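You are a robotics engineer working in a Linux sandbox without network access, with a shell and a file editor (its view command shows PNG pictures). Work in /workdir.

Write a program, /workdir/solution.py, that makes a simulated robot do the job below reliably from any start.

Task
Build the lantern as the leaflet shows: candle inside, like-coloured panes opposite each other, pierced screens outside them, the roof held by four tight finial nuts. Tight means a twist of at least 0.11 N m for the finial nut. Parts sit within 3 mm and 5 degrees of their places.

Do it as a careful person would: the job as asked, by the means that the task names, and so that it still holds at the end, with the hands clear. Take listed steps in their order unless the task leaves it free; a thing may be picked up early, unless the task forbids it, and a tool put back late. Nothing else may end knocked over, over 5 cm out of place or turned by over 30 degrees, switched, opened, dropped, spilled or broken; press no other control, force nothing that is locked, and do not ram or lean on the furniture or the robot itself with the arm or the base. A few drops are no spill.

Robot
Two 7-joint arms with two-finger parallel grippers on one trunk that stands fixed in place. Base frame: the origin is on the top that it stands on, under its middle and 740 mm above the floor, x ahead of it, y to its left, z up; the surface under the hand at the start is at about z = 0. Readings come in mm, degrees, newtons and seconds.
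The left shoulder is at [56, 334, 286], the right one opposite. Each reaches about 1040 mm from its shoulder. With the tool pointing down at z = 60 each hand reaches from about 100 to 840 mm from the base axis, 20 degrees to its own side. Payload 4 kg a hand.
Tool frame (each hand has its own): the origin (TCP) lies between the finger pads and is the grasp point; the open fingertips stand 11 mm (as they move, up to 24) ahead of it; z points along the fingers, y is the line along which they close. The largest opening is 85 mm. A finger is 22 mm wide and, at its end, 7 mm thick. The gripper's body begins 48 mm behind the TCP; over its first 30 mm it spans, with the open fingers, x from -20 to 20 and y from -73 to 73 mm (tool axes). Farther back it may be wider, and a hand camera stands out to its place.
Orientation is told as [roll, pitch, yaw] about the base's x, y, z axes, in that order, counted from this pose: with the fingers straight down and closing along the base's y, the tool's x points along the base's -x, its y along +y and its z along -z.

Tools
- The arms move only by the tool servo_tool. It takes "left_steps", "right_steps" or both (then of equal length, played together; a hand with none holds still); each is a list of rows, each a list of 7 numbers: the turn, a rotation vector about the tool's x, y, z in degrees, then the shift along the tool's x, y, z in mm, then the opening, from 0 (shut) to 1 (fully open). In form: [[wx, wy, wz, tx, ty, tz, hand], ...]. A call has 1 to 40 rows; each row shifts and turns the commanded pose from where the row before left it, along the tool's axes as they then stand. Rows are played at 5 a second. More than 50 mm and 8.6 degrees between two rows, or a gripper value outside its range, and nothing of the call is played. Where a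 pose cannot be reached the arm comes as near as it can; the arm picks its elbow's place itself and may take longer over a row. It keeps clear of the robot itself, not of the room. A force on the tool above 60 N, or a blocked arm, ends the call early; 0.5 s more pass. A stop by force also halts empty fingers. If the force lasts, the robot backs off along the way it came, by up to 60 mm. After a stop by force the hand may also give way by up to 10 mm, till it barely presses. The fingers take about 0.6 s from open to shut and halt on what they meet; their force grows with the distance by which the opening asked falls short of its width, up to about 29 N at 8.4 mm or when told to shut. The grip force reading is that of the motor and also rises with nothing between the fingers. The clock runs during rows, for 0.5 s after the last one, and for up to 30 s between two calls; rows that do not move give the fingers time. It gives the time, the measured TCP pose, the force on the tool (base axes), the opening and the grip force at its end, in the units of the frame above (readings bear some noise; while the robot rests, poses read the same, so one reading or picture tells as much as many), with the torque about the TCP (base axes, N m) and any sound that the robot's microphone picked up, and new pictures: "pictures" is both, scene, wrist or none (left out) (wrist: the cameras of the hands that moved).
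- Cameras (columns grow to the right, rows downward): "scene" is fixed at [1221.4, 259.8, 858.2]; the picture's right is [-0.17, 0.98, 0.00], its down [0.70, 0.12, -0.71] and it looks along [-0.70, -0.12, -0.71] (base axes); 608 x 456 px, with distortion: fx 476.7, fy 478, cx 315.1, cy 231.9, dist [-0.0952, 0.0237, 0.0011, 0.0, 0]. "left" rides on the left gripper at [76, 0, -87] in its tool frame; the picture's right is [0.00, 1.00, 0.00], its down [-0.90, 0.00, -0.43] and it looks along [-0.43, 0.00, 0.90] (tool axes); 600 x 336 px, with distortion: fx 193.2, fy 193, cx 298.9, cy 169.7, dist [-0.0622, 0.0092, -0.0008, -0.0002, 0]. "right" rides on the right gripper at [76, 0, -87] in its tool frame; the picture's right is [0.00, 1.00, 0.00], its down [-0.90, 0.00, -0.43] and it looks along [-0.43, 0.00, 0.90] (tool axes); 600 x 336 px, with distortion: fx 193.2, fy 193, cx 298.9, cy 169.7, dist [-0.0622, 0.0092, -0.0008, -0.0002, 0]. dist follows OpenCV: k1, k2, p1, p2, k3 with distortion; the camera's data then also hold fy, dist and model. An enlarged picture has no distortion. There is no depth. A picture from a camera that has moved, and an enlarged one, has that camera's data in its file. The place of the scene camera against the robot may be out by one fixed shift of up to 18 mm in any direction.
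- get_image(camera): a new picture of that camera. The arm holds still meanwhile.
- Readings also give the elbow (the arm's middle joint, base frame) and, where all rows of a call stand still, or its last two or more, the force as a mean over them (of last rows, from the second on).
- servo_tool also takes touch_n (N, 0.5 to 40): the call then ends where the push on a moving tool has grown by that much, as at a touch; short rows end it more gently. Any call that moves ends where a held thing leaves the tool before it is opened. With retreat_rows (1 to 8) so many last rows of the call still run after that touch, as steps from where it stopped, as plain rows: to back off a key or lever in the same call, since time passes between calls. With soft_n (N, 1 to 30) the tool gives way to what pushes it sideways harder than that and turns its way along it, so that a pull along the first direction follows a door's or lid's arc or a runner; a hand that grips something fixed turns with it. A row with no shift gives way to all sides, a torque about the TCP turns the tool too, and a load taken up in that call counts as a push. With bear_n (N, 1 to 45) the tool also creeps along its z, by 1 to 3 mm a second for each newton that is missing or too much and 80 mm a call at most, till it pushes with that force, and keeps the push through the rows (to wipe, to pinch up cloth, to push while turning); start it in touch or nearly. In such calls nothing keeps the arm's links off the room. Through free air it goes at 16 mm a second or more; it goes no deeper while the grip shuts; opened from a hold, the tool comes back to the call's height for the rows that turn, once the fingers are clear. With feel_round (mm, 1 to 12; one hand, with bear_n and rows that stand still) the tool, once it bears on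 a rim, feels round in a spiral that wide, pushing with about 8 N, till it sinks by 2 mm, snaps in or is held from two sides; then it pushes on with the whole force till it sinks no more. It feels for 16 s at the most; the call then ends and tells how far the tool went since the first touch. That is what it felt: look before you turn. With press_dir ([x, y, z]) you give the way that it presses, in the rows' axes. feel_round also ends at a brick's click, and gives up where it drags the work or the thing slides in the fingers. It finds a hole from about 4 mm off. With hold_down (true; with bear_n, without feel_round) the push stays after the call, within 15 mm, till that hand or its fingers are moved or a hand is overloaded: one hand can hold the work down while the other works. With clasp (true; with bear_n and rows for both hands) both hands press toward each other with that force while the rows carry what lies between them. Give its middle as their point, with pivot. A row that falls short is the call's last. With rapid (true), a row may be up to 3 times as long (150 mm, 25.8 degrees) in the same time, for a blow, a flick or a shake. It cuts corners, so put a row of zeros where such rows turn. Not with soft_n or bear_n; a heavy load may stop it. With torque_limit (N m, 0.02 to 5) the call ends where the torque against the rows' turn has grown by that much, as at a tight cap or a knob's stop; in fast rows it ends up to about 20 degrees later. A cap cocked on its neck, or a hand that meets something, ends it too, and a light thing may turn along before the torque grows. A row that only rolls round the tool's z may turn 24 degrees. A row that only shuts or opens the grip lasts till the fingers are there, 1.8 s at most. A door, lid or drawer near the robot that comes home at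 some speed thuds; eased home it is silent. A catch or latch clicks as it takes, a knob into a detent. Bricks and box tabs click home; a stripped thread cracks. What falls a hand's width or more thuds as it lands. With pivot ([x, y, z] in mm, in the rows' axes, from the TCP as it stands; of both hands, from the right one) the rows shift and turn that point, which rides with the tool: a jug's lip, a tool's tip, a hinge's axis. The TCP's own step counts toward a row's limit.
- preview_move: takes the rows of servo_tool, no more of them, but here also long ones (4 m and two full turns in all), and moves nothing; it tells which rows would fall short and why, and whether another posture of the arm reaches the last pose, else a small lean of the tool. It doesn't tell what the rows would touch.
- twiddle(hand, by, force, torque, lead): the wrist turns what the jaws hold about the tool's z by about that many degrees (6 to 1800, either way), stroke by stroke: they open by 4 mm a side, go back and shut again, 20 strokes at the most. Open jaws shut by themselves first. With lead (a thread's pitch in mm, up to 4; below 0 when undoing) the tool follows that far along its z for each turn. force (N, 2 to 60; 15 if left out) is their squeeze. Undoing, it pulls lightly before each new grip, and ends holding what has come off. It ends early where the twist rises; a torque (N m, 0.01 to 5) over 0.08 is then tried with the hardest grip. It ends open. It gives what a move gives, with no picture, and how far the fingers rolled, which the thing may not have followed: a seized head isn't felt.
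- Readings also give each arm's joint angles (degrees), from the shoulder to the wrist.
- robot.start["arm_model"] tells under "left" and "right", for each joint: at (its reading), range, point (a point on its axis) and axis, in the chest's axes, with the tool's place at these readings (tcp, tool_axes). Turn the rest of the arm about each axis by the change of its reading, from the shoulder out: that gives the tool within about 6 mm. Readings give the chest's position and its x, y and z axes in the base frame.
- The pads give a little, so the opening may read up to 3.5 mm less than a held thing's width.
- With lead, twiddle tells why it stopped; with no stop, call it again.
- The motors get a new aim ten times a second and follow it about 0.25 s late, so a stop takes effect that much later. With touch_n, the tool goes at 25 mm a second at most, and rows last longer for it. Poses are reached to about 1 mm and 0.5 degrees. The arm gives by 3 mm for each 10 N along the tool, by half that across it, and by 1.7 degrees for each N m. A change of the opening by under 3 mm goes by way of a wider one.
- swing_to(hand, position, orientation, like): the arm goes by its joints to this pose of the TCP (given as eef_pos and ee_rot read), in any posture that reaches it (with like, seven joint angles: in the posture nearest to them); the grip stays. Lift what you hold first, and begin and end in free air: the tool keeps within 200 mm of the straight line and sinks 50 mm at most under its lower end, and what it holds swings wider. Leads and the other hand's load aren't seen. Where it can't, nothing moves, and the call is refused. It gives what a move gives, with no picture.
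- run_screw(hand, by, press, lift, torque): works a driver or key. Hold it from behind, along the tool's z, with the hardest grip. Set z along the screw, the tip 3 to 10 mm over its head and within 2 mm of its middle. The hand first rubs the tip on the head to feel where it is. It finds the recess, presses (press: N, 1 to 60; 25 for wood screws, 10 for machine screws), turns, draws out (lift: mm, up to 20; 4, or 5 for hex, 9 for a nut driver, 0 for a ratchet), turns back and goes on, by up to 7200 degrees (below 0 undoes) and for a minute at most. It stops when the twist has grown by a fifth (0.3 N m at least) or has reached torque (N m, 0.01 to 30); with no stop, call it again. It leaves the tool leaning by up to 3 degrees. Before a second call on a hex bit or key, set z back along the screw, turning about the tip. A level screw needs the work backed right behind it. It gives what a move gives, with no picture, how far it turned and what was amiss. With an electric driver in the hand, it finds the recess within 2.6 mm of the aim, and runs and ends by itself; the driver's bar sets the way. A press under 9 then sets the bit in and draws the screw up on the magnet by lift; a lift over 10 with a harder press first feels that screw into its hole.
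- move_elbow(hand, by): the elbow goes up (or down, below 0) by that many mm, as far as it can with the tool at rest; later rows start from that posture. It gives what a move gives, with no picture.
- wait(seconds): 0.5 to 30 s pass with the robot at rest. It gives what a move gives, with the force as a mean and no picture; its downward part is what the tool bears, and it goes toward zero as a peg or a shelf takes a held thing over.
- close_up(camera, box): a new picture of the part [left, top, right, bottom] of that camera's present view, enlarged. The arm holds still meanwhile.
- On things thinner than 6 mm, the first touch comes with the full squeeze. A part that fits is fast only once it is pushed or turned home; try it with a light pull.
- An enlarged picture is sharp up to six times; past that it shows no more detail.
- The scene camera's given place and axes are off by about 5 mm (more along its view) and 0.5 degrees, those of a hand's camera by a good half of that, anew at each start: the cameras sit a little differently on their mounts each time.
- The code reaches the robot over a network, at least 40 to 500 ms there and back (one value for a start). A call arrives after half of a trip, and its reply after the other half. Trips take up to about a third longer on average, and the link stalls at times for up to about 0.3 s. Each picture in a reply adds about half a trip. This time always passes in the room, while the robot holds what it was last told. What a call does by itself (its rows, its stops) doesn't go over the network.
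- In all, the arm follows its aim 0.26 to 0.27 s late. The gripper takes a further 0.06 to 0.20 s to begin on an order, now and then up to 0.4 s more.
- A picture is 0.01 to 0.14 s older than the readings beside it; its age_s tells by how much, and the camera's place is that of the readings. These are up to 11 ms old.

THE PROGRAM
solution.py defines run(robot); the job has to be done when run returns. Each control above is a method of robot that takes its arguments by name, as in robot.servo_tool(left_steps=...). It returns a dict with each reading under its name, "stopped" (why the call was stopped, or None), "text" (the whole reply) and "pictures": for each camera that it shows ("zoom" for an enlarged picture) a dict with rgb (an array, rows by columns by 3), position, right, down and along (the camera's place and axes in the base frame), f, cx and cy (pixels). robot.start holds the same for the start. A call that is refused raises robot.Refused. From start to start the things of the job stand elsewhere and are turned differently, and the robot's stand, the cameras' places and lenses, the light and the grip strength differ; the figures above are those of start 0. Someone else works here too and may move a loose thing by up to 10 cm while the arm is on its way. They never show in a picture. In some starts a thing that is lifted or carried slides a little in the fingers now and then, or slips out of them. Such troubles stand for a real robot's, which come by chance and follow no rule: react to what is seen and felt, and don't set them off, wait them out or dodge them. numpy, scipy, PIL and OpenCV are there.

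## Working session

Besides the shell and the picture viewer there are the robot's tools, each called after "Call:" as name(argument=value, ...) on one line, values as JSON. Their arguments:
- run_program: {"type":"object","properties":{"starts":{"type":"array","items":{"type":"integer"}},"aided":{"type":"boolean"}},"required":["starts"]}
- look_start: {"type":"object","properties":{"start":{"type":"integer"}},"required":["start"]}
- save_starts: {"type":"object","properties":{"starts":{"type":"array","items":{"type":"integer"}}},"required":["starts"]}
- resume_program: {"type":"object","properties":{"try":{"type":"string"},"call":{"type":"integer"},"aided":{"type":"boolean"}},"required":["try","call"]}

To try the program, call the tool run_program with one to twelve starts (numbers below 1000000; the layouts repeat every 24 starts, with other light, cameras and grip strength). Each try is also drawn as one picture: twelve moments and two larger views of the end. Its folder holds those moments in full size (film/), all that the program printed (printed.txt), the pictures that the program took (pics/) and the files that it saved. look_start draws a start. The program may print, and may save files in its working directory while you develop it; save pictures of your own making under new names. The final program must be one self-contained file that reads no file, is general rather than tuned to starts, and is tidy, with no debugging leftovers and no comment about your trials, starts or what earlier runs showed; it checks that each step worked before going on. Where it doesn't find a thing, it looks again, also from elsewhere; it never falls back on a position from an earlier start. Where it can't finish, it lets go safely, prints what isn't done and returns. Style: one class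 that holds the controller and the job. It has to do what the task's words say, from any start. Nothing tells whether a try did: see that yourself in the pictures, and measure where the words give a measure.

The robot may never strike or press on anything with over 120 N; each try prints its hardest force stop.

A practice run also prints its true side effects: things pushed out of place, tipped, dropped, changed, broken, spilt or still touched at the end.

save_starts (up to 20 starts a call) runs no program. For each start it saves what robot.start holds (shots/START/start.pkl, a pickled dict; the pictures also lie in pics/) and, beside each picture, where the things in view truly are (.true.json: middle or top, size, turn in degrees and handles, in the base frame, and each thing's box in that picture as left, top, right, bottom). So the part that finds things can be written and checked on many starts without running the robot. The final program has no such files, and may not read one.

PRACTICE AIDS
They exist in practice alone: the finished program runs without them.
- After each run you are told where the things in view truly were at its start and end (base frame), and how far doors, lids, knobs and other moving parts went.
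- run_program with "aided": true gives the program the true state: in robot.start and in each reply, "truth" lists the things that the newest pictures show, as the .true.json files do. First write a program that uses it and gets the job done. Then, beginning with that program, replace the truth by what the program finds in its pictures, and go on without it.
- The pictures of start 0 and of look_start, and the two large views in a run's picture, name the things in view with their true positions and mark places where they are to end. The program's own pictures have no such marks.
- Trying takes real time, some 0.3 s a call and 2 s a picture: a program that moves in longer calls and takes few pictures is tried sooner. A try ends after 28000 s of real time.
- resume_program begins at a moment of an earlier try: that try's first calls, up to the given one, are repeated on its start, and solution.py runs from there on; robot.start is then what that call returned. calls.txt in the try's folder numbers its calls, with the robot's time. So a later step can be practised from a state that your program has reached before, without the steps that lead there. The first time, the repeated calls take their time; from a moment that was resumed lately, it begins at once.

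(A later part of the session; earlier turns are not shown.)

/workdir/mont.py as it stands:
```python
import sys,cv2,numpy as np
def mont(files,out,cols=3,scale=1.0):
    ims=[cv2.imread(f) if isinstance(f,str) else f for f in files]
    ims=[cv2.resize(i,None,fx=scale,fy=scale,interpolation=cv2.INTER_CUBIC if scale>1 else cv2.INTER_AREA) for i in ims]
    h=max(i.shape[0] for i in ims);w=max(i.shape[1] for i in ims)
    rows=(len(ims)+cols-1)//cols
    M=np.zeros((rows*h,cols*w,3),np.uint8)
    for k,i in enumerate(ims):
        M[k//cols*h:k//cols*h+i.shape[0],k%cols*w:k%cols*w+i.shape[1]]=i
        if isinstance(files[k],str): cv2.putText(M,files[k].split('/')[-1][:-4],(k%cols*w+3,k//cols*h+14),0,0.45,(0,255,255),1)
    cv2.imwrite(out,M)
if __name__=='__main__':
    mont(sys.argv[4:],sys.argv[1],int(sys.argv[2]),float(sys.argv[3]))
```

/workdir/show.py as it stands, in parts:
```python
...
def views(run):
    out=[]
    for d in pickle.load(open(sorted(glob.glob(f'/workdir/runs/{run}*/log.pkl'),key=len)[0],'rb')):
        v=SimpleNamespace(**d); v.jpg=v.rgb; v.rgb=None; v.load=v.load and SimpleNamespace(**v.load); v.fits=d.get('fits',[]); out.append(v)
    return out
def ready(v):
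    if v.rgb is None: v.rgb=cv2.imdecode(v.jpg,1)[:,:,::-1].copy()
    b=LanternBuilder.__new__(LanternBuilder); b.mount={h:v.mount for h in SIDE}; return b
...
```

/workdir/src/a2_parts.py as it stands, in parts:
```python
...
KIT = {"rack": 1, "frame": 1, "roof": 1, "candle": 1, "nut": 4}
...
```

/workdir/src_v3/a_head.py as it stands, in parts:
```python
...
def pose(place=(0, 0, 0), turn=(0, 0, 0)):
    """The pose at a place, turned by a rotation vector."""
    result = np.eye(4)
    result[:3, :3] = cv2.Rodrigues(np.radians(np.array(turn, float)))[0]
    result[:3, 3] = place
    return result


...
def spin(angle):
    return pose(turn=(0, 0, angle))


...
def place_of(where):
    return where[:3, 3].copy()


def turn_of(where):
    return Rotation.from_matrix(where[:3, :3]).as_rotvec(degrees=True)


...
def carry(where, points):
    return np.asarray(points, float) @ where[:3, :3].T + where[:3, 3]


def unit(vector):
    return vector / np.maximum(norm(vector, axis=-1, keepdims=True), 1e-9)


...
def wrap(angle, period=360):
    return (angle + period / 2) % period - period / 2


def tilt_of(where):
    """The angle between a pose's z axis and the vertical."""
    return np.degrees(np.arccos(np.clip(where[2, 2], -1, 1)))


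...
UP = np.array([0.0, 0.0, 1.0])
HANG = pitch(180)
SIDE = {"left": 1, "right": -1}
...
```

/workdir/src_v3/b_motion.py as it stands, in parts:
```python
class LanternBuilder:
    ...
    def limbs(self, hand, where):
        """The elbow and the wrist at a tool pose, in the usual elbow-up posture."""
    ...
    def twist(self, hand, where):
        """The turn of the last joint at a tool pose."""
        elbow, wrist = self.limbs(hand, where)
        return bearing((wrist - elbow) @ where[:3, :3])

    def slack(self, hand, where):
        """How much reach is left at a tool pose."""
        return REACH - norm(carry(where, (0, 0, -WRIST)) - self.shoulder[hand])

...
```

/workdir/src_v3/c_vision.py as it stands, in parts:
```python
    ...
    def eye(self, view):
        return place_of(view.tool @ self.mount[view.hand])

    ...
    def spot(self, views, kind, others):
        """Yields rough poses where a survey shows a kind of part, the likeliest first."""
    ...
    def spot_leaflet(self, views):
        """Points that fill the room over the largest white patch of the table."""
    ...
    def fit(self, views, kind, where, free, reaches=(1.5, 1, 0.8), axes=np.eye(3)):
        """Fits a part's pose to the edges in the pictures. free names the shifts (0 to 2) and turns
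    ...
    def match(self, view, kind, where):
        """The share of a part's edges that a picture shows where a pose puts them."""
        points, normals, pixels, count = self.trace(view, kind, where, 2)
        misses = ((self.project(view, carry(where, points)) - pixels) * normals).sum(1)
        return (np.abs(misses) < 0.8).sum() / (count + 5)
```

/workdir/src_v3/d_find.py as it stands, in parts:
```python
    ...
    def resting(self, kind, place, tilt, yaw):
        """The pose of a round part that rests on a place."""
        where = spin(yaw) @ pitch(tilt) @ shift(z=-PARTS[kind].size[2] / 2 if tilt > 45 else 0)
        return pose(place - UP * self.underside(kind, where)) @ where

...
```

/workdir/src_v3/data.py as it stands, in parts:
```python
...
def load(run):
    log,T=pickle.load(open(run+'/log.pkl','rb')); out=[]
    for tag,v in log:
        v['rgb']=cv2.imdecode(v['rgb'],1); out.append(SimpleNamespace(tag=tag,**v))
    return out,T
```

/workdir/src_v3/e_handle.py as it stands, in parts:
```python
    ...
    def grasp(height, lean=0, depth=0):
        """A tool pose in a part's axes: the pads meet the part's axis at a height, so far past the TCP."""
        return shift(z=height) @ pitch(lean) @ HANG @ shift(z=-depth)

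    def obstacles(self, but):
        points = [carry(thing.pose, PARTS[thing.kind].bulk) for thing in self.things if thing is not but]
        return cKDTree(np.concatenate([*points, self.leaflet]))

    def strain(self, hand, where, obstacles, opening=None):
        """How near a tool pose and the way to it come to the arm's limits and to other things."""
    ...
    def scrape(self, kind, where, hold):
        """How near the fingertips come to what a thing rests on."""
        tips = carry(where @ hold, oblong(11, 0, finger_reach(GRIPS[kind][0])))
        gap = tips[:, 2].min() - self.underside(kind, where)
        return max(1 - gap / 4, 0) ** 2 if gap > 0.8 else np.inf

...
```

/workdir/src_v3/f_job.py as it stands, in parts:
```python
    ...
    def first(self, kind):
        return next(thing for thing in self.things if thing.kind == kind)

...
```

View /workdir/pics/m.png

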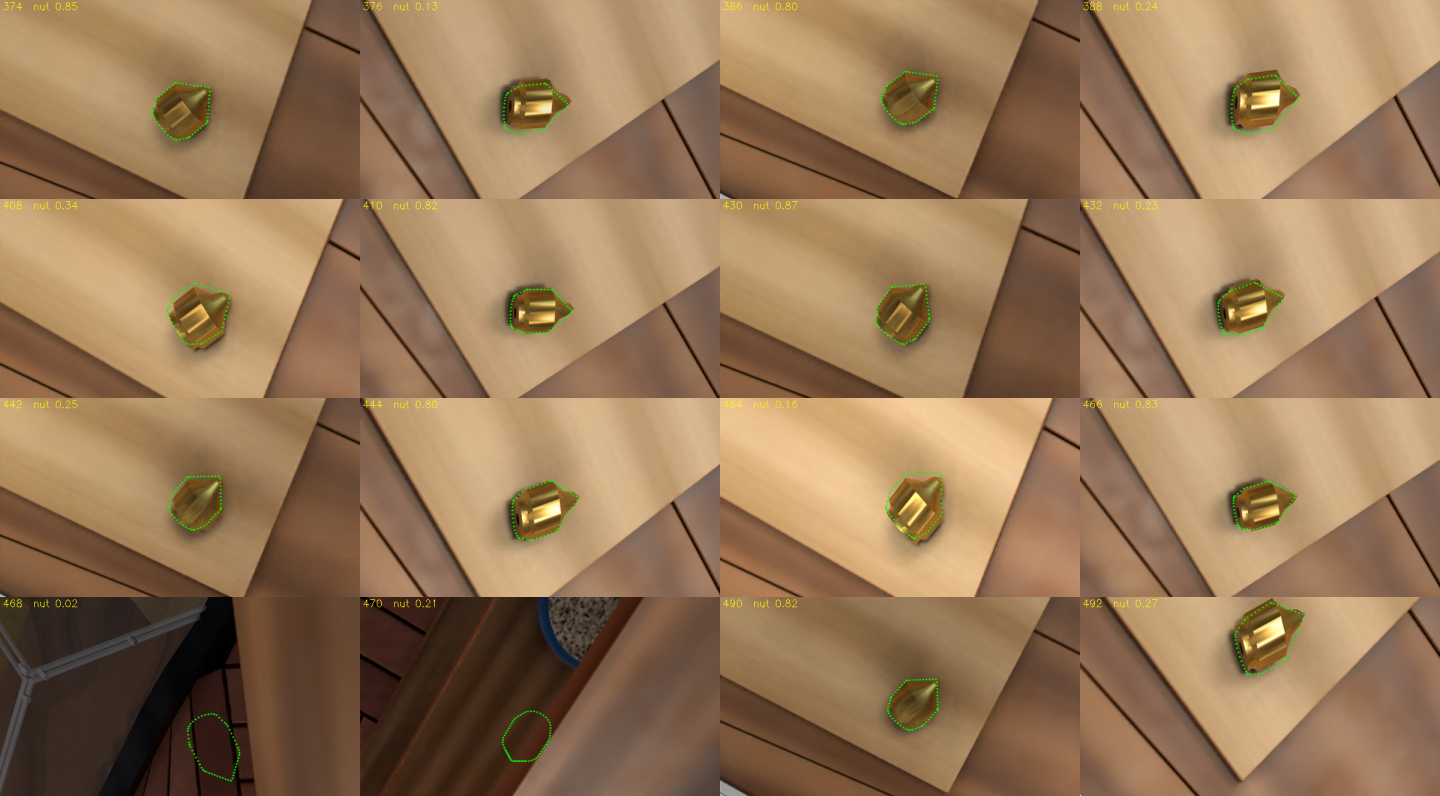

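```bash
cd /workdir && ls runs | sed 's/_start/ /' | awk '{a[$1]=a[$1]" "$2} END{for(k in a) print k":"a[k]}' | sort | tail -12; cat > /tmp/h0.py <<'EOF'
import sys; sys.argv=['x']; sys.path.insert(0,'/workdir')
from show import *
import re,os
L={}
for run in sorted(glob.glob('/workdir/runs/0[12]*_start*'),reverse=True):
    n=int(run.split('start')[1])%24
    if n in L or not os.path.exists(run+'/log.pkl'): continue
    try:
        V=[v for v in views(run.split('/')[-1]) if 'sweep' in v.by][:9]
    except Exception as e: continue
    if len(V)<9: continue
    for v in V: b=ready(v)
    b.shoulder={'left':np.array([56,334,286.]),'right':np.array([56,-334,286.])}
    b.things=[]; b.leaflet=b.spot_leaflet(V)
    for kind,count in KIT.items(): b.things+=[SimpleNamespace(kind=kind,pose=w,views=[]) for w in islice(b.spot(V,kind,b.things),count)]
    L[n]=(b.things,b.leaflet); print(n,run,len(b.things),len(b.leaflet))
pickle.dump(L,open('/tmp/L.pkl','wb'))
EOF
python3 /tmp/h0.py
```

```text
012: 0
013: 15
014: 1 2 5 6
015: 6
016: 6
017: 11 12 13 19 22 5
018: 0
019: 1 10 11 13 14 17 2 3 4 5 7 8
020: 12 14 4 8
021: 12 14 8
022: 14 18 2 20 21 23 3 4 5 6 7 9
023: 24 25 27 28 31 32 33 34 35 38 45 47
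23 /workdir/runs/023_start47 8 29360
21 /workdir/runs/023_start45 8 27008
14 /workdir/runs/023_start38 8 28208
11 /workdir/runs/023_start35 8 28784
10 /workdir/runs/023_start34 8 32144
9 /workdir/runs/023_start33 8 32576
8 /workdir/runs/023_start32 8 30704
7 /workdir/runs/023_start31 8 28976
4 /workdir/runs/023_start28 8 29984
3 /workdir/runs/023_start27 8 28032
1 /workdir/runs/023_start25 8 30480
0 /workdir/runs/023_start24 8 27184
6 /workdir/runs/022_start6 8 27104
5 /workdir/runs/022_start5 8 20512
20 /workdir/runs/022_start20 8 32992
2 /workdir/runs/022_start2 8 32448
18 /workdir/runs/022_start18 8 28352
12 /workdir/runs/021_start12 8 29600
17 /workdir/runs/019_start17 8 27488
13 /workdir/runs/019_start13 8 22656
```

```bash
cd /workdir && cat > /tmp/h1.py <<'EOF'
import sys; sys.argv=['x']; sys.path.insert(0,'/workdir')
from show import *
L=pickle.load(open('/tmp/L.pkl','rb'))
def world(n):
    things,leaf=pickle.loads(pickle.dumps(L[n]))
    b=LanternBuilder.__new__(LanternBuilder); b.shoulder={'left':np.array([56,334,286.]),'right':np.array([56,-334,286.])}
    b.things=things; b.leaflet=leaf; b.frame=b.first('frame'); b.frame.kind='lantern'; roof=b.first('roof'); b.clearing=place_of(roof.pose)
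    b.things=[t for t in things if t.kind not in('roof','candle')]; b.ceiling=232
    return b
if __name__=='__main__':
  for n in sorted(L):
    b=world(n); nut=b.first('nut'); ob=b.obstacles(nut)
    holds=[(b.grasp(12,lean,depth),(depth-12)/5) for lean in range(-160,161,4) for depth in (12,15,18.5)]
    out=[]
    P={}
    for tilts in ((0,),(10,-10),(20,-20)):
        T=[b.resting('nut',b.clearing,abs(t),yaw)@spin(180*(t<0)) for t in tilts for yaw in range(0,360,15)]
        P[tilts[0]]=np.array([min(b.strain('left',t@h,ob)+b.scrape('nut',t,h) for t in T) if 20<abs(tilt_of(h)-180)<90 else np.inf for h,c in holds])
    for k in P:
      row=[]
      for yaw in range(0,360,15):
        S=[b.resting('nut',b.clearing,88,yaw)@spin(a) for a in (0,180)]
        row.append(min([c+p+b.strain('left',s@h,ob,35)+b.scrape('nut',s,h) for (h,c),p in zip(holds,P[k]) if p<99 for s in S] or [np.inf]))
      print(n,b.clearing.round(),k,' '.join('  . ' if r>99 else f'{r:4.1f}' for r in row))
EOF
time python3 /tmp/h1.py
```

```text
0 [568. 276.   8.] 0   .    .    .   3.3  3.3   .    .    .    .    .    .    .    .    .    .    .    .   3.3  3.3  3.3  3.3   .    .    . 
0 [568. 276.   8.] 10  2.5  2.5  2.5  2.5  2.5   .    .    .    .    .    .    .    .    .    .   3.7  2.8  2.5  2.5  2.5  2.5  2.5  2.5  2.5
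0 [568. 276.   8.] 20  2.1  2.1  2.1  2.1  2.0  1.9  5.0   .    .    .    .    .    .   3.2  2.5  2.0  2.1  2.1  2.1  2.1  2.1  2.1  2.1  2.1
1 [580. 252.   8.] 0   .    .    .   4.2  4.0   .    .    .    .    .    .    .    .    .    .    .    .    .    .    .    .    .    .    . 
1 [580. 252.   8.] 10   .    .   3.0  2.6  2.5  3.0   .    .    .    .    .    .    .    .   3.8  2.8  2.8  2.6  2.6  2.6  2.6   .    .    . 
1 [580. 252.   8.] 20  2.3  2.2  2.2  2.1  1.9  1.8  1.7  2.0  2.0  2.2  2.7   .   3.0  2.6  2.1  2.0  2.1  2.2  2.2  2.2  2.2  2.2  2.2  2.3
2 [564. 240.   8.] 0   .    .    .   3.2  3.2  3.4   .    .    .    .    .    .    .    .    .    .    .   3.4  3.2  3.2  3.4   .    .    . 
2 [564. 240.   8.] 10  2.4  2.4  2.4  2.4  2.4  2.4  2.4  2.6  3.0   .    .   4.6  4.1  4.2  4.2  3.5  2.6  2.4  2.4  2.4  2.4  2.4  2.4  2.4
2 [564. 240.   8.] 20  2.1  2.1  2.1  2.1  1.9  1.8  1.6  1.5  1.6  2.4   .   3.4  2.9  2.6  2.2  2.0  2.1  2.1  2.1  2.1  2.1  2.1  2.1  2.1
3 [592. 256.   8.] 0   .    .    .   4.1  3.3   .    .    .    .    .    .    .    .    .    .    .   4.2  4.5   .   3.3   .    .    .    . 
3 [592. 256.   8.] 10   .   3.4  2.9  2.5  2.5  3.0   .    .    .    .    .    .    .    .   3.4  2.5  2.5  2.5  2.5  2.5  2.5  2.9  3.5   . 
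3 [592. 256.   8.] 20  2.1  2.1  2.1  2.1  1.9  1.8  2.1  2.6   .    .    .   3.4  2.9  2.6  2.0  1.9  2.0  2.1  2.1  2.1  2.1  2.1  2.1  2.1
4 [532. 264.   8.] 0   .   4.0  3.3  3.3  3.3  3.3   .    .    .    .    .    .    .    .    .    .    .    .   3.3  3.3  3.3  3.4  4.4   . 
4 [532. 264.   8.] 10  2.5  2.5  2.5  2.5  2.5  2.4  2.5  2.7  3.2   .    .   4.5  4.0  4.0   .   3.4  2.7  2.5  2.5  2.5  2.5  2.5  2.5  2.5
4 [532. 264.   8.] 20  2.1  2.1  2.1  2.1  2.0  1.8  1.7  1.6  1.7  2.7   .   3.4  3.0  2.7  2.7  2.2  2.2  2.1  2.1  2.1  2.1  2.1  2.1  2.1
5 [500. 304.   8.] 0  3.4  3.4  3.3  3.3  3.3  3.4   .    .    .    .    .    .    .    .    .    .    .    .    .    .   3.3  3.3  3.4  3.4
5 [500. 304.   8.] 10  2.6  2.6  2.6  2.6  2.6  2.5  2.5  2.6  3.1   .    .    .    .    .   3.6  2.9  2.6  2.6  2.6  2.6  2.6  2.6  2.6  2.6
5 [500. 304.   8.] 20  2.2  2.2  2.2  2.2  2.0  1.9  1.7  1.6  1.9  3.0   .   3.8  3.3  2.9  2.6  2.4  2.3  2.2  2.2  2.2  2.2  2.2  2.2  2.2
6 [620. 256.   8.] 0   .    .    .    .   3.1  3.1   .    .    .    .    .    .    .    .    .   3.6  3.1  3.1  3.1  3.1   .    .    .    . 
6 [620. 256.   8.] 10  2.6  2.5  2.5  2.3  2.3  2.3  2.4  2.8  3.5   .    .    .   3.6  2.9  2.5  2.3  2.3  2.3  2.3  2.3  2.3  2.5  2.5  2.6
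6 [620. 256.   8.] 20  2.0  2.0  2.0  2.0  1.9  1.8  1.6  1.5  1.7  2.0  2.2  2.5  2.4  2.2  1.8  1.8  2.0  2.0  2.0  2.0  2.0  2.0  2.0  2.0
7 [548. 276.   8.] 0   .    .   3.5  3.3  3.3   .    .    .    .    .    .    .    .    .    .    .    .    .    .   3.3  3.3  3.6   .    . 
7 [548. 276.   8.] 10  2.5  2.5  2.5  2.5  2.5  2.5  3.1  4.2   .    .    .   5.3  4.2  3.7  2.9  2.5  2.8  3.1  2.5  2.5  2.5  2.5  2.5  2.5
7 [548. 276.   8.] 20  2.2  2.2  2.2  2.2  2.0  1.8  1.7  2.1  2.3  3.0   .   4.4  3.0  2.6  2.4  2.1  2.2  2.2  2.2  2.2  2.2  2.2  2.2  2.2
8 [544. 300.   8.] 0   .    .   3.5  3.3  3.3   .    .    .    .    .    .    .    .    .    .    .    .    .    .   3.9  3.3  3.4  4.7   . 
8 [544. 300.   8.] 10  2.5  2.5  2.5  2.5  2.5  2.5  3.4   .    .    .    .    .    .   4.2  3.5  4.3   .   3.3  2.5  2.5  2.5  2.5  2.5  2.5
8 [544. 300.   8.] 20  2.2  2.2  2.2  2.2  2.0  1.9  1.7  2.2  3.5   .    .    .   3.2  2.7  2.5  2.3  2.2  2.3  2.2  2.2  2.2  2.2  2.2  2.2
9 [572. 240.   8.] 0   .    .    .   3.2  3.2  4.0   .    .    .    .    .    .    .    .    .    .    .    .    .    .   3.6   .    .    . 
9 [572. 240.   8.] 10  2.5  2.4  2.4  2.4  2.4  2.4  2.5  3.0  3.3   .    .   5.3  4.0  3.3  2.8  2.4  2.4  2.4  2.4  2.4  2.4  2.4  2.4  2.6
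9 [572. 240.   8.] 20  2.1  2.1  2.1  2.1  1.9  1.8  1.6  1.5  1.5  2.3  2.9  3.4  2.9  2.5  2.2  2.0  2.1  2.1  2.1  2.1  2.1  2.1  2.1  2.1
10 [568. 256.   8.] 0   .    .    .   3.2  3.2   .    .    .    .    .    .    .    .    .    .    .    .    .    .   3.4  3.3   .    .    . 
10 [568. 256.   8.] 10  2.4  2.4  2.4  2.4  2.4  2.5   .    .    .    .    .    .    .   3.4  2.8  2.8  2.7  2.5  2.4  2.4  2.4  2.4  2.4  2.4
10 [568. 256.   8.] 20  2.1  2.1  2.1  2.1  2.0  1.8  1.8  2.1  2.8   .   3.7   .   2.9  2.6  2.3  2.0  2.1  2.1  2.1  2.1  2.1  2.1  2.1  2.1
11 [568. 208.   8.] 0   .    .    .   3.2  3.2  3.2   .    .    .    .    .    .    .    .    .    .    .    .    .   4.0   .    .    .    . 
11 [568. 208.   8.] 10  2.4  2.4  2.4  2.4  2.4  2.4  2.4  2.5  3.1   .    .   4.1  3.5  2.8  3.2  3.8   .   3.6  2.6  2.4  2.4  2.4  2.4  2.4
11 [568. 208.   8.] 20  2.1  2.1  2.1  2.1  1.9  1.7  1.6  1.5  1.6  2.4  2.9  3.2  2.7  2.4  2.0  2.0  2.4  2.2  2.1  2.1  2.1  2.1  2.1  2.1
12 [540. 272.   8.] 0   .    .   3.4  3.4  3.4   .    .    .    .    .    .    .    .    .    .    .    .   3.4  3.4  3.4  3.4  3.6   .    . 
12 [540. 272.   8.] 10  2.7  2.7  2.6  2.6  2.5  2.6  3.1   .    .    .    .    .    .    .    .   3.3  2.8  2.6  2.6  2.6  2.6  2.6  2.7  2.7
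12 [540. 272.   8.] 20  2.2  2.2  2.2  2.2  2.0  1.8  1.7  1.6  1.6  2.6   .   4.5  4.0  3.6  2.7  2.2  2.2  2.2  2.2  2.2  2.2  2.2  2.2  2.2
13 [584. 256.   8.] 0   .    .    .   3.4  3.1  3.1   .    .    .    .    .    .    .    .    .    .    .    .   3.1  3.1  3.8   .    .    . 
13 [584. 256.   8.] 10  2.4  2.4  2.4  2.4  2.4  2.4  2.5  3.5   .    .    .    .    .   3.0  2.5  2.4  2.4  2.4  2.4  2.4  2.4  2.4  2.4  2.4
13 [584. 256.   8.] 20  2.0  2.0  2.0  2.0  1.9  1.8  1.7  2.0  2.3   .    .    .   2.9  2.4  2.1  2.0  2.0  2.0  2.0  2.0  2.0  2.0  2.0  2.0
14 [564. 192.   8.] 0   .    .    .   3.2  3.2  3.2   .    .    .    .    .    .    .    .    .    .   3.4  3.2  3.2  3.2   .    .    .    . 
14 [564. 192.   8.] 10  2.4  2.4  2.4  2.4  2.4  2.3  2.5  3.3  4.1   .    .   4.2  3.4   .    .   3.2  2.5  2.4  2.4  2.4  2.4  2.4  2.4  2.4
14 [564. 192.   8.] 20  2.0  2.0  2.0  2.0  1.9  1.7  1.6  1.5  2.0  2.5  3.1  3.1  2.7  2.5  2.1  2.0  2.1  2.0  2.0  2.0  2.0  2.0  2.0  2.0
17 [568. 244.   8.] 0   .    .    .   3.2  3.2   .    .    .    .    .    .    .    .    .    .    .    .   3.2  3.2  3.2  3.4   .    .    . 
17 [568. 244.   8.] 10  2.4  2.4  2.4  2.4  2.4  2.7   .    .    .    .    .    .    .    .    .   3.0  2.4  2.4  2.4  2.4  2.4  2.4  2.4  2.4
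17 [568. 244.   8.] 20  2.1  2.1  2.1  2.1  1.9  1.8  2.2  3.9   .    .    .    .   5.1  2.7  2.2  2.0  2.1  2.1  2.1  2.1  2.1  2.1  2.1  2.1
18 [572. 240.   8.] 0   .    .    .   3.2  3.2   .    .    .    .    .    .    .    .    .    .    .    .    .    .   3.2  3.6   .    .    . 
18 [572. 240.   8.] 10  2.4  2.4  2.4  2.4  2.4  2.6  4.9   .    .    .    .    .    .   4.1  2.7  2.7  3.6   .   3.2  2.4  2.4  2.4  2.4  2.4
18 [572. 240.   8.] 20  2.1  2.1  2.1  2.1  1.9  1.8  2.1  2.8  4.5   .    .    .   3.5  2.6  2.2  2.0  2.1  2.2  2.1  2.1  2.1  2.1  2.1  2.1
20 [548. 248.   8.] 0   .    .   3.6  3.4  3.4   .    .    .    .    .    .    .    .    .    .    .    .    .    .    .   3.5  4.4   .    . 
20 [548. 248.   8.] 10  2.7  2.6  2.6  2.6  2.5  2.6   .    .    .    .    .    .    .    .   3.9  3.2   .    .    .   3.0  2.6  2.6  2.6  2.7
20 [548. 248.   8.] 20  2.2  2.2  2.2  2.1  1.9  1.8  1.7  1.6  1.9  2.6   .   4.5  4.1  3.1  2.5  2.1  2.4  2.9  3.0  2.4  2.2  2.2  2.2  2.2
21 [572. 232.   8.] 0   .    .    .   3.2  3.2  3.5   .    .    .    .    .    .    .    .    .    .    .    .    .    .   3.9   .    .    . 
21 [572. 232.   8.] 10  2.4  2.4  2.4  2.4  2.4  2.4  4.2   .    .    .    .    .    .   3.4  2.6  3.6   .    .    .   2.9  2.4  2.4  2.4  2.4
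21 [572. 232.   8.] 20  2.1  2.1  2.1  2.1  1.9  1.8  1.7  2.5   .    .    .    .   3.9  2.6  2.1  2.0  2.7  3.2  2.4  2.2  2.1  2.1  2.1  2.1
23 [552. 244.   8.] 0   .    .   3.6  3.2  3.2   .    .    .    .    .    .    .    .    .    .   4.3   .    .    .    .   3.3   .    .    . 
23 [552. 244.   8.] 10  2.5  2.5  2.5  2.5  2.5  2.6   .    .    .    .    .    .    .   4.0  2.7  2.5  2.5  2.5  2.5  2.5  2.5  2.5  2.5  2.5
23 [552. 244.   8.] 20  2.1  2.1  2.1  2.1  1.9  1.8  2.2  3.7   .    .    .    .   3.6  2.7  2.3  2.1  2.1  2.1  2.1  2.1  2.1  2.1  2.1  2.1
real	4m17.739s
user	4m14.294s
sys	0m0.170s
```

```bash
cd /workdir && cat > /tmp/j6.py <<'EOF'
import sys; sys.argv=['x']; sys.path.insert(0,'/workdir')
from show import *
import re
b=LanternBuilder.__new__(LanternBuilder); b.shoulder={'left':np.array([56,334,286.]),'right':np.array([56,-334,286.])}
R=[]
for f in glob.glob('/workdir/runs/02[23]*/out.txt'):
    for l in open(f):
        m=re.match(r'\s+#\d+ \d+s \w+ ([lr]) (\[.*?\]) (\[.*?\]) .* J \[(.*?)\]',l)
        if not m: continue
        h='left' if m[1]=='l' else 'right'; p=eval(m[2]); r=eval(m[3]); J=np.array(m[4].split(),float)
        w=pose(p,Rotation.from_euler('xyz',r,degrees=True).as_rotvec(degrees=True))@HANG
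        e,wr=b.limbs(h,w); a=np.degrees(np.arccos(unit(wr-e)@w[:3,2]))
        R.append((a,J[5],180-tilt_of(w),b.slack(h,w),b.twist(h,w),-SIDE[h]*J[6]))
R=np.array(R)
for lo in range(0,130,10):
    s=R[(R[:,0]>=lo)&(R[:,0]<lo+10)]
    if len(s): print(lo,len(s),np.percentile(s[:,1]-s[:,0],[0,5,50,95,100]).round(1),'twist err',np.percentile(wrap(s[:,5]-s[:,4]),[0,5,50,95,100]).round())
print(R[R[:,1]>112].round(1))
EOF
python3 /tmp/j6.py; python3 -c "
import pickle;s=pickle.load(open('/workdir/shots/2/start.pkl','rb'));print(s['arm_model']['left']['range'])"
```

```text
0 10 [-14.5 -13.7  -6.   -4.   -3.9] twist err [-85. -82. -63. -37. -37.]
20 15 [-2.8 -2.2 -0.7 11.4 11.5] twist err [-23. -22.  -5.  -0.  -0.]
30 442 [-52.2  -5.8  -4.    2.1  13.9] twist err [-38. -21.  17.  59.  77.]
40 712 [-7.2 -4.8 -3.3  5.  12.4] twist err [-35. -20.   9.  31.  58.]
50 1069 [-9.4 -3.7 -1.6 13.8 39.7] twist err [-34. -22.   4.  34.  73.]
60 1547 [-18.2  -3.3  -1.5   5.9  11. ] twist err [-37. -19.   1.  23.  42.]
70 1684 [-15.4  -2.8  -1.8   3.6  16.8] twist err [-40. -20.  -1.  30.  41.]
80 1421 [-9.1 -2.5 -1.5  1.9 15.8] twist err [-98. -18.   0.  30.  56.]
90 479 [-8.6 -2.3 -1.6  1.6 12.7] twist err [-27. -20.  -5.  26.  44.]
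100 236 [-3.2 -2.7 -1.7  0.6  2.2] twist err [-15. -11.  -5.  12.  17.]
110 4 [-2.2 -2.2 -1.8 -1.  -0.9] twist err [-8. -8. -6.  5.  7.]
120 2 [-5.6 -5.5 -4.3 -3.1 -3. ] twist err [ 1.  1.  7. 12. 13.]
[[ 120.   117.    37.5    0.1   39.4   40. ]
 [ 123.6  118.    37.5   -5.3   42.    55. ]
 [ 116.2  114.    32.3   -4.2   -9.8  -14. ]
 [ 117.9  117.    38.9   25.3 -123.5 -117. ]
 [ 119.1  117.    29.2   26.2  -80.4  -88. ]
 [ 119.5  118.    28.7   24.9  -80.5  -88. ]]
[[-175.0, 175.0], [-126.0, 126.0], [-175.0, 175.0], [2.0, 145.0], [-175.0, 175.0], [-117.0, 117.0], [-175.0, 175.0]]
```

```bash
cd /workdir && cat > /tmp/n1.py <<'EOF'
import sys; sys.argv=['x']; sys.path.insert(0,'/workdir')
from show import *
P=[]
for run in sorted(glob.glob('/workdir/runs/02[23]_*')):
    V=[v for v in views(run.split('/')[-1]) if 'inspect' in v.by and any(k=='nut' for k,_,_ in v.fits)]
    out=[]
    for a,c in zip(V[::2],V[1::2]):
        b=ready(a); ready(c); w=a.fits[-1][1]
        T=[t for t in a.truth+c.truth if 'nut' in t['name']]
        t=min(T,key=lambda t:norm(carry(w,(0,0,15))-t['centre'])) if T else None
        P.append((run,a,c,t))
        W=[b.fit([v],'nut',w,[0,1],(3,2,1.2,.8)) for v in (a,c)]
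        base=unit(b.eye(c)-b.eye(a)); d=place_of(W[1]-W[0])
        out.append(f"({d@base:.1f},{d@np.cross(UP,base):.1f} {a.fits[-1][2]:.2f} {c.fits[-1][2]:.2f}>{b.match(a,'nut',W[0]):.2f} {b.match(c,'nut',W[1]):.2f})")
        for v in (a,c): v.rgb=None; del v.tints
    print(run[-12:],' '.join(out[:7]))
pickle.dump([(r,vars(a),vars(c),t) for r,a,c,t in P],open('/tmp/N.pkl','wb'))
EOF
python3 /tmp/n1.py
```

```text
Traceback (most recent call last):
  File "/tmp/n1.py", line 15, in <module>
    for v in (a,c): v.rgb=None; del v.tints
                                    ^^^^^^^
AttributeError: 'types.SimpleNamespace' object has no attribute 'tints'. Did you mean: 'fits'?
```

```bash
cd /workdir && sed -i 's/v.rgb=None; del v.tints/v.rgb=None; vars(v).pop("tints",0)/' /tmp/n1.py && python3 /tmp/n1.py
```

```text
/022_start14 (-0.3,-1.2 0.70 0.39>0.76 0.73) (0.0,-0.8 0.73 0.64>0.75 0.76) (-0.6,-2.0 0.61 0.80>0.56 0.85) (-0.1,-1.2 0.64 0.75>0.80 0.80) (0.2,-1.0 0.64 0.71>0.78 0.75) (0.6,0.5 0.16 0.34>0.20 0.25) (0.3,0.5 0.17 0.26>0.17 0.25)
/022_start18 (0.3,-0.8 0.84 0.89>0.87 0.91) (-0.5,-1.5 0.91 0.32>0.91 0.87) (-0.3,-1.7 0.75 0.48>0.76 0.73) (0.3,-1.5 0.39 0.86>0.80 0.80) (0.0,-0.3 0.91 0.89>0.82 0.87) (0.1,-1.0 0.80 0.55>0.85 0.73)
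s/022_start2 (-0.2,-0.2 0.75 0.79>0.71 0.78) (0.1,-0.2 0.77 0.79>0.69 0.78) (-0.4,-0.5 0.89 0.82>0.85 0.91) (-0.4,-0.8 0.84 0.84>0.78 0.80) (0.4,0.3 0.73 0.82>0.78 0.84)
/022_start20 (-0.4,-0.1 0.80 0.77>0.75 0.78) (0.0,-0.3 0.80 0.77>0.82 0.85) (-0.0,-0.3 0.79 0.86>0.69 0.84) (-0.7,-0.3 0.84 0.88>0.82 0.87) (0.3,-0.4 0.79 0.77>0.78 0.75)
/022_start21 
/022_start23 (-0.1,-0.8 0.70 0.79>0.82 0.73) (-0.1,-0.2 0.75 0.71>0.80 0.71) (0.0,0.0 0.00 0.00>0.00 0.00) (1.4,-3.1 0.05 0.00>0.02 0.00) (0.9,0.1 0.44 0.36>0.43 0.42) (0.2,0.0 0.00 0.18>0.00 0.21) (-0.1,-0.0 0.00 0.23>0.00 0.26)
s/022_start3 (-0.1,0.9 0.91 0.70>0.89 0.84) (0.4,0.2 0.77 0.79>0.76 0.76) (0.1,0.2 0.79 0.73>0.71 0.73) (0.0,-0.1 0.82 0.79>0.82 0.71) (0.0,0.0 0.00 0.00>0.00 0.00) (-0.6,0.4 0.79 0.66>0.73 0.76) (-0.5,-1.0 0.18 0.31>0.18 0.37)
s/022_start4 
s/022_start5 (-0.7,-0.2 0.82 0.82>0.77 0.80) (-0.3,-0.0 0.80 0.78>0.82 0.85) (0.4,-0.3 0.77 0.77>0.76 0.80) (-0.2,-0.4 0.73 0.80>0.76 0.76) (-0.7,-0.5 0.89 0.84>0.82 0.89) (-0.2,-0.8 0.86 0.88>0.75 0.82)
s/022_start6 (0.2,-0.6 0.84 0.91>0.87 0.87) (-0.2,-1.4 0.75 0.38>0.80 0.75) (-0.8,-1.2 0.79 0.62>0.85 0.82) (-0.2,-1.2 0.59 0.80>0.78 0.78) (0.4,-1.4 0.38 0.89>0.87 0.87) (-1.0,-1.4 0.59 0.59>0.78 0.82)
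s/022_start7 (0.3,-1.3 0.45 0.61>0.78 0.67) (-0.5,-0.9 0.68 0.75>0.75 0.85) (-0.3,-1.1 0.79 0.39>0.82 0.89) (0.0,0.0 0.00 0.00>0.00 0.00) (-0.7,-1.0 0.82 0.46>0.78 0.71) (0.1,-0.8 0.68 0.77>0.71 0.76) (-0.5,-0.9 0.68 0.64>0.76 0.69)
s/022_start9 (-0.5,-1.0 0.91 0.62>0.87 0.82) (2.5,-1.2 0.25 0.18>0.26 0.17) (-0.8,-1.1 0.91 0.39>0.91 0.89) (0.0,-1.2 0.57 0.86>0.82 0.91) (-0.5,-0.8 0.89 0.71>0.87 0.89) (-0.6,-1.2 0.71 0.46>0.84 0.75) (0.3,-1.2 0.57 0.77>0.76 0.75)
/023_start24 (0.4,-0.2 0.87 0.87>0.78 0.87) (-0.5,-0.4 0.87 0.76>0.85 0.84) (0.1,-0.3 0.89 0.89>0.82 0.84) (0.3,-0.4 0.87 0.85>0.84 0.85)
/023_start25 (0.0,-1.2 0.49 0.69>0.75 0.75) (-0.4,-1.7 0.29 0.78>0.80 0.71) (0.7,-2.9 0.21 0.85>0.81 0.82) (-0.3,-3.1 0.81 0.28>0.70 0.58) (0.2,-1.3 0.35 0.88>0.85 0.80) (-0.2,-2.2 0.85 0.13>0.83 0.82) (-0.1,-2.1 0.80 0.24>0.78 0.76)
/023_start27 (-0.9,-0.0 0.89 0.73>0.87 0.82) (0.3,0.0 0.89 0.85>0.89 0.80) (-0.5,-0.2 0.78 0.75>0.76 0.78) (-0.2,0.1 0.75 0.71>0.76 0.67) (0.1,0.1 0.78 0.75>0.80 0.71) (0.6,-0.4 0.82 0.62>0.82 0.75)
/023_start28 (-0.5,-1.2 0.91 0.65>0.91 0.89) (0.2,-0.7 0.71 0.75>0.80 0.71) (-0.1,-0.7 0.82 0.85>0.80 0.91) (0.4,-0.5 0.78 0.87>0.80 0.85) (0.5,-0.5 0.78 0.84>0.76 0.75)
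/023_start31 (0.0,-0.8 0.73 0.67>0.82 0.76) (0.2,-1.6 0.29 0.87>0.75 0.84) (-0.4,-1.0 0.58 0.82>0.75 0.89) (-0.5,-0.7 0.78 0.71>0.80 0.82) (-0.3,-1.3 0.60 0.65>0.80 0.75)
/023_start32 (-0.5,-0.9 0.84 0.80>0.89 0.85) (-0.3,-0.5 0.73 0.85>0.69 0.80) (-0.7,-0.8 0.84 0.73>0.85 0.91) (-0.2,-0.9 0.84 0.89>0.78 0.89) (-0.1,-1.0 0.73 0.55>0.76 0.76) (0.8,-1.3 0.76 0.35>0.80 0.76)
/023_start33 (-0.1,-0.1 0.91 0.85>0.89 0.82) (-1.1,-0.3 0.73 0.89>0.84 0.91) (-0.1,-0.5 0.82 0.76>0.80 0.75) (0.3,-0.9 0.75 0.75>0.76 0.75) (0.1,-0.3 0.75 0.76>0.78 0.67)
/023_start34 (-0.6,-1.2 0.89 0.40>0.87 0.91) (0.1,-0.6 0.75 0.69>0.78 0.75) (-2.1,1.2 0.00 0.18>0.07 0.18) (-0.4,-0.4 0.71 0.67>0.78 0.71) (0.0,-0.7 0.80 0.78>0.84 0.85) (-0.1,-1.0 0.73 0.64>0.75 0.69) (-0.4,-0.4 0.78 0.64>0.84 0.71)
/023_start35 (-0.6,0.1 0.89 0.91>0.87 0.89) (-0.5,-0.4 0.78 0.67>0.84 0.67) (-0.6,-0.5 0.82 0.69>0.87 0.69) (-0.2,0.1 0.90 0.88>0.92 0.86) (0.8,-0.2 0.87 0.80>0.89 0.78) (-0.2,-0.3 0.78 0.85>0.72 0.84) (-0.7,-0.0 0.83 0.85>0.70 0.85)
/023_start38 (0.3,-0.2 0.80 0.69>0.85 0.75) (0.2,-0.7 0.71 0.75>0.76 0.76) (-1.5,-1.0 0.64 0.80>0.64 0.85) (-0.3,-0.7 0.76 0.82>0.80 0.80) (-0.1,-0.5 0.80 0.80>0.82 0.80)
/023_start45 (-0.3,-1.1 0.73 0.64>0.67 0.80) (0.3,-1.7 0.29 0.87>0.87 0.89) (-0.3,-0.8 0.65 0.82>0.80 0.87) (-0.2,-1.4 0.55 0.65>0.75 0.76) (-0.4,-1.2 0.87 0.67>0.87 0.85) (0.4,-0.8 0.78 0.60>0.73 0.76)
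/023_start47 (-0.6,-0.5 0.71 0.71>0.78 0.73) (0.5,-0.8 0.73 0.73>0.75 0.71) (-0.4,-0.7 0.87 0.78>0.84 0.85) (-0.1,0.2 0.80 0.87>0.78 0.80) (0.2,0.2 0.78 0.78>0.78 0.76)
```

```bash
cd /workdir && cat > /tmp/n2.py <<'EOF'
import sys; sys.argv=['x']; sys.path.insert(0,'/workdir')
from show import *
P=pickle.load(open('/tmp/N.pkl','rb'))
R={}
for run,a,c,t in P:
    a=SimpleNamespace(**a); c=SimpleNamespace(**c)
    if t is None or max(a.fits[-1][2],c.fits[-1][2])<.55: continue
    b=ready(a); ready(c); w=a.fits[-1][1]; m=b.mount['left']; row=[]
    out=unit((place_of(w)-(56,334,0))*(1-UP)); side=np.cross(UP,out)
    for free in ([0,1],[0,1,11],[0,1,10]):
        b.mount['left']=m; u=b.fit([a,c],'nut',w,free,(6,4,3,2,1.2,.8)); e=carry(u,(0,0,15))-t['centre']
        row+=[e@out,e@side,turn_of(inv(m)@b.mount['left']).sum(),min(b.match(v,'nut',u) for v in (a,c))]
    R.setdefault(run[-11:],[]).append(row)
for k in R: print(k,np.median(R[k],0))
EOF
python3 /tmp/n2.py
```

```text
022_start14 [-0.59  0.31  0.    0.64 -0.56 -1.51  0.49  0.75 -0.6   1.67 -0.27  0.75]
022_start18 [-0.26  0.25  0.    0.56 -0.29 -1.66  0.59  0.78 -0.32  2.2  -0.26  0.8 ]
/022_start2 [-0.51  0.15  0.    0.76 -0.58 -0.45  0.14  0.75 -0.56  0.67 -0.06  0.75]
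022_start20 [-0.43  0.04  0.    0.76 -0.56 -0.49  0.1   0.76 -0.58  0.23 -0.05  0.73]
022_start23 [-0.45 -0.51  0.    0.72 -0.45 -1.37  0.21  0.73 -0.45  0.05 -0.11  0.73]
/022_start3 [-0.14 -0.8  -0.    0.66 -0.21 -0.27 -0.11  0.72 -0.17 -0.7   0.06  0.73]
/022_start5 [-0.53 -0.02 -0.    0.78 -0.54 -0.7   0.18  0.76 -0.56  0.56 -0.08  0.76]
/022_start6 [-0.17  0.43  0.    0.41 -0.05 -1.48  0.52  0.75 -0.08  1.97 -0.29  0.79]
/022_start7 [-0.46  0.21  0.    0.48 -0.41 -1.59  0.51  0.75 -0.45  1.49 -0.24  0.74]
/022_start9 [-0.75  0.32 -0.    0.56 -0.68 -1.65  0.49  0.73 -0.71  1.29 -0.27  0.82]
023_start24 [ 0.06 -0.21  0.    0.8   0.04 -0.94  0.17  0.82  0.03  0.15 -0.08  0.83]
023_start25 [-0.62  0.26 -0.    0.25 -0.03 -2.45  0.75  0.73 -0.35  2.99 -0.44  0.74]
023_start27 [-0.4  -0.12 -0.    0.71 -0.3  -0.44  0.    0.71 -0.3  -0.06 -0.    0.69]
023_start28 [ 0.08  0.08 -0.    0.71 -0.1  -0.87  0.29  0.73 -0.1   0.97 -0.16  0.75]
023_start31 [-0.24  0.39  0.    0.55 -0.43 -1.51  0.44  0.75 -0.45  1.64 -0.24  0.75]
023_start32 [-0.67 -0.28  0.    0.74 -0.41 -1.64  0.37  0.79 -0.41  1.03 -0.19  0.78]
023_start33 [-0.1  -0.13  0.    0.75 -0.16 -0.98  0.17  0.73 -0.17  0.43 -0.07  0.75]
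023_start34 [-0.49 -0.1   0.    0.65 -0.42 -1.12  0.29  0.72 -0.46  0.76 -0.15  0.74]
023_start35 [-0.66 -0.24  0.    0.7  -0.67 -0.69  0.14  0.73 -0.72  0.03 -0.06  0.73]
023_start38 [-0.24  0.18 -0.    0.75 -0.25 -0.58  0.26  0.75 -0.29  0.7  -0.09  0.75]
023_start45 [-0.03  0.22 -0.    0.6  -0.22 -1.82  0.49  0.75 -0.25  1.89 -0.28  0.76]
023_start47 [ 0.   -0.27 -0.    0.76 -0.12 -1.38  0.24  0.76 -0.13 -0.02 -0.12  0.76]
```

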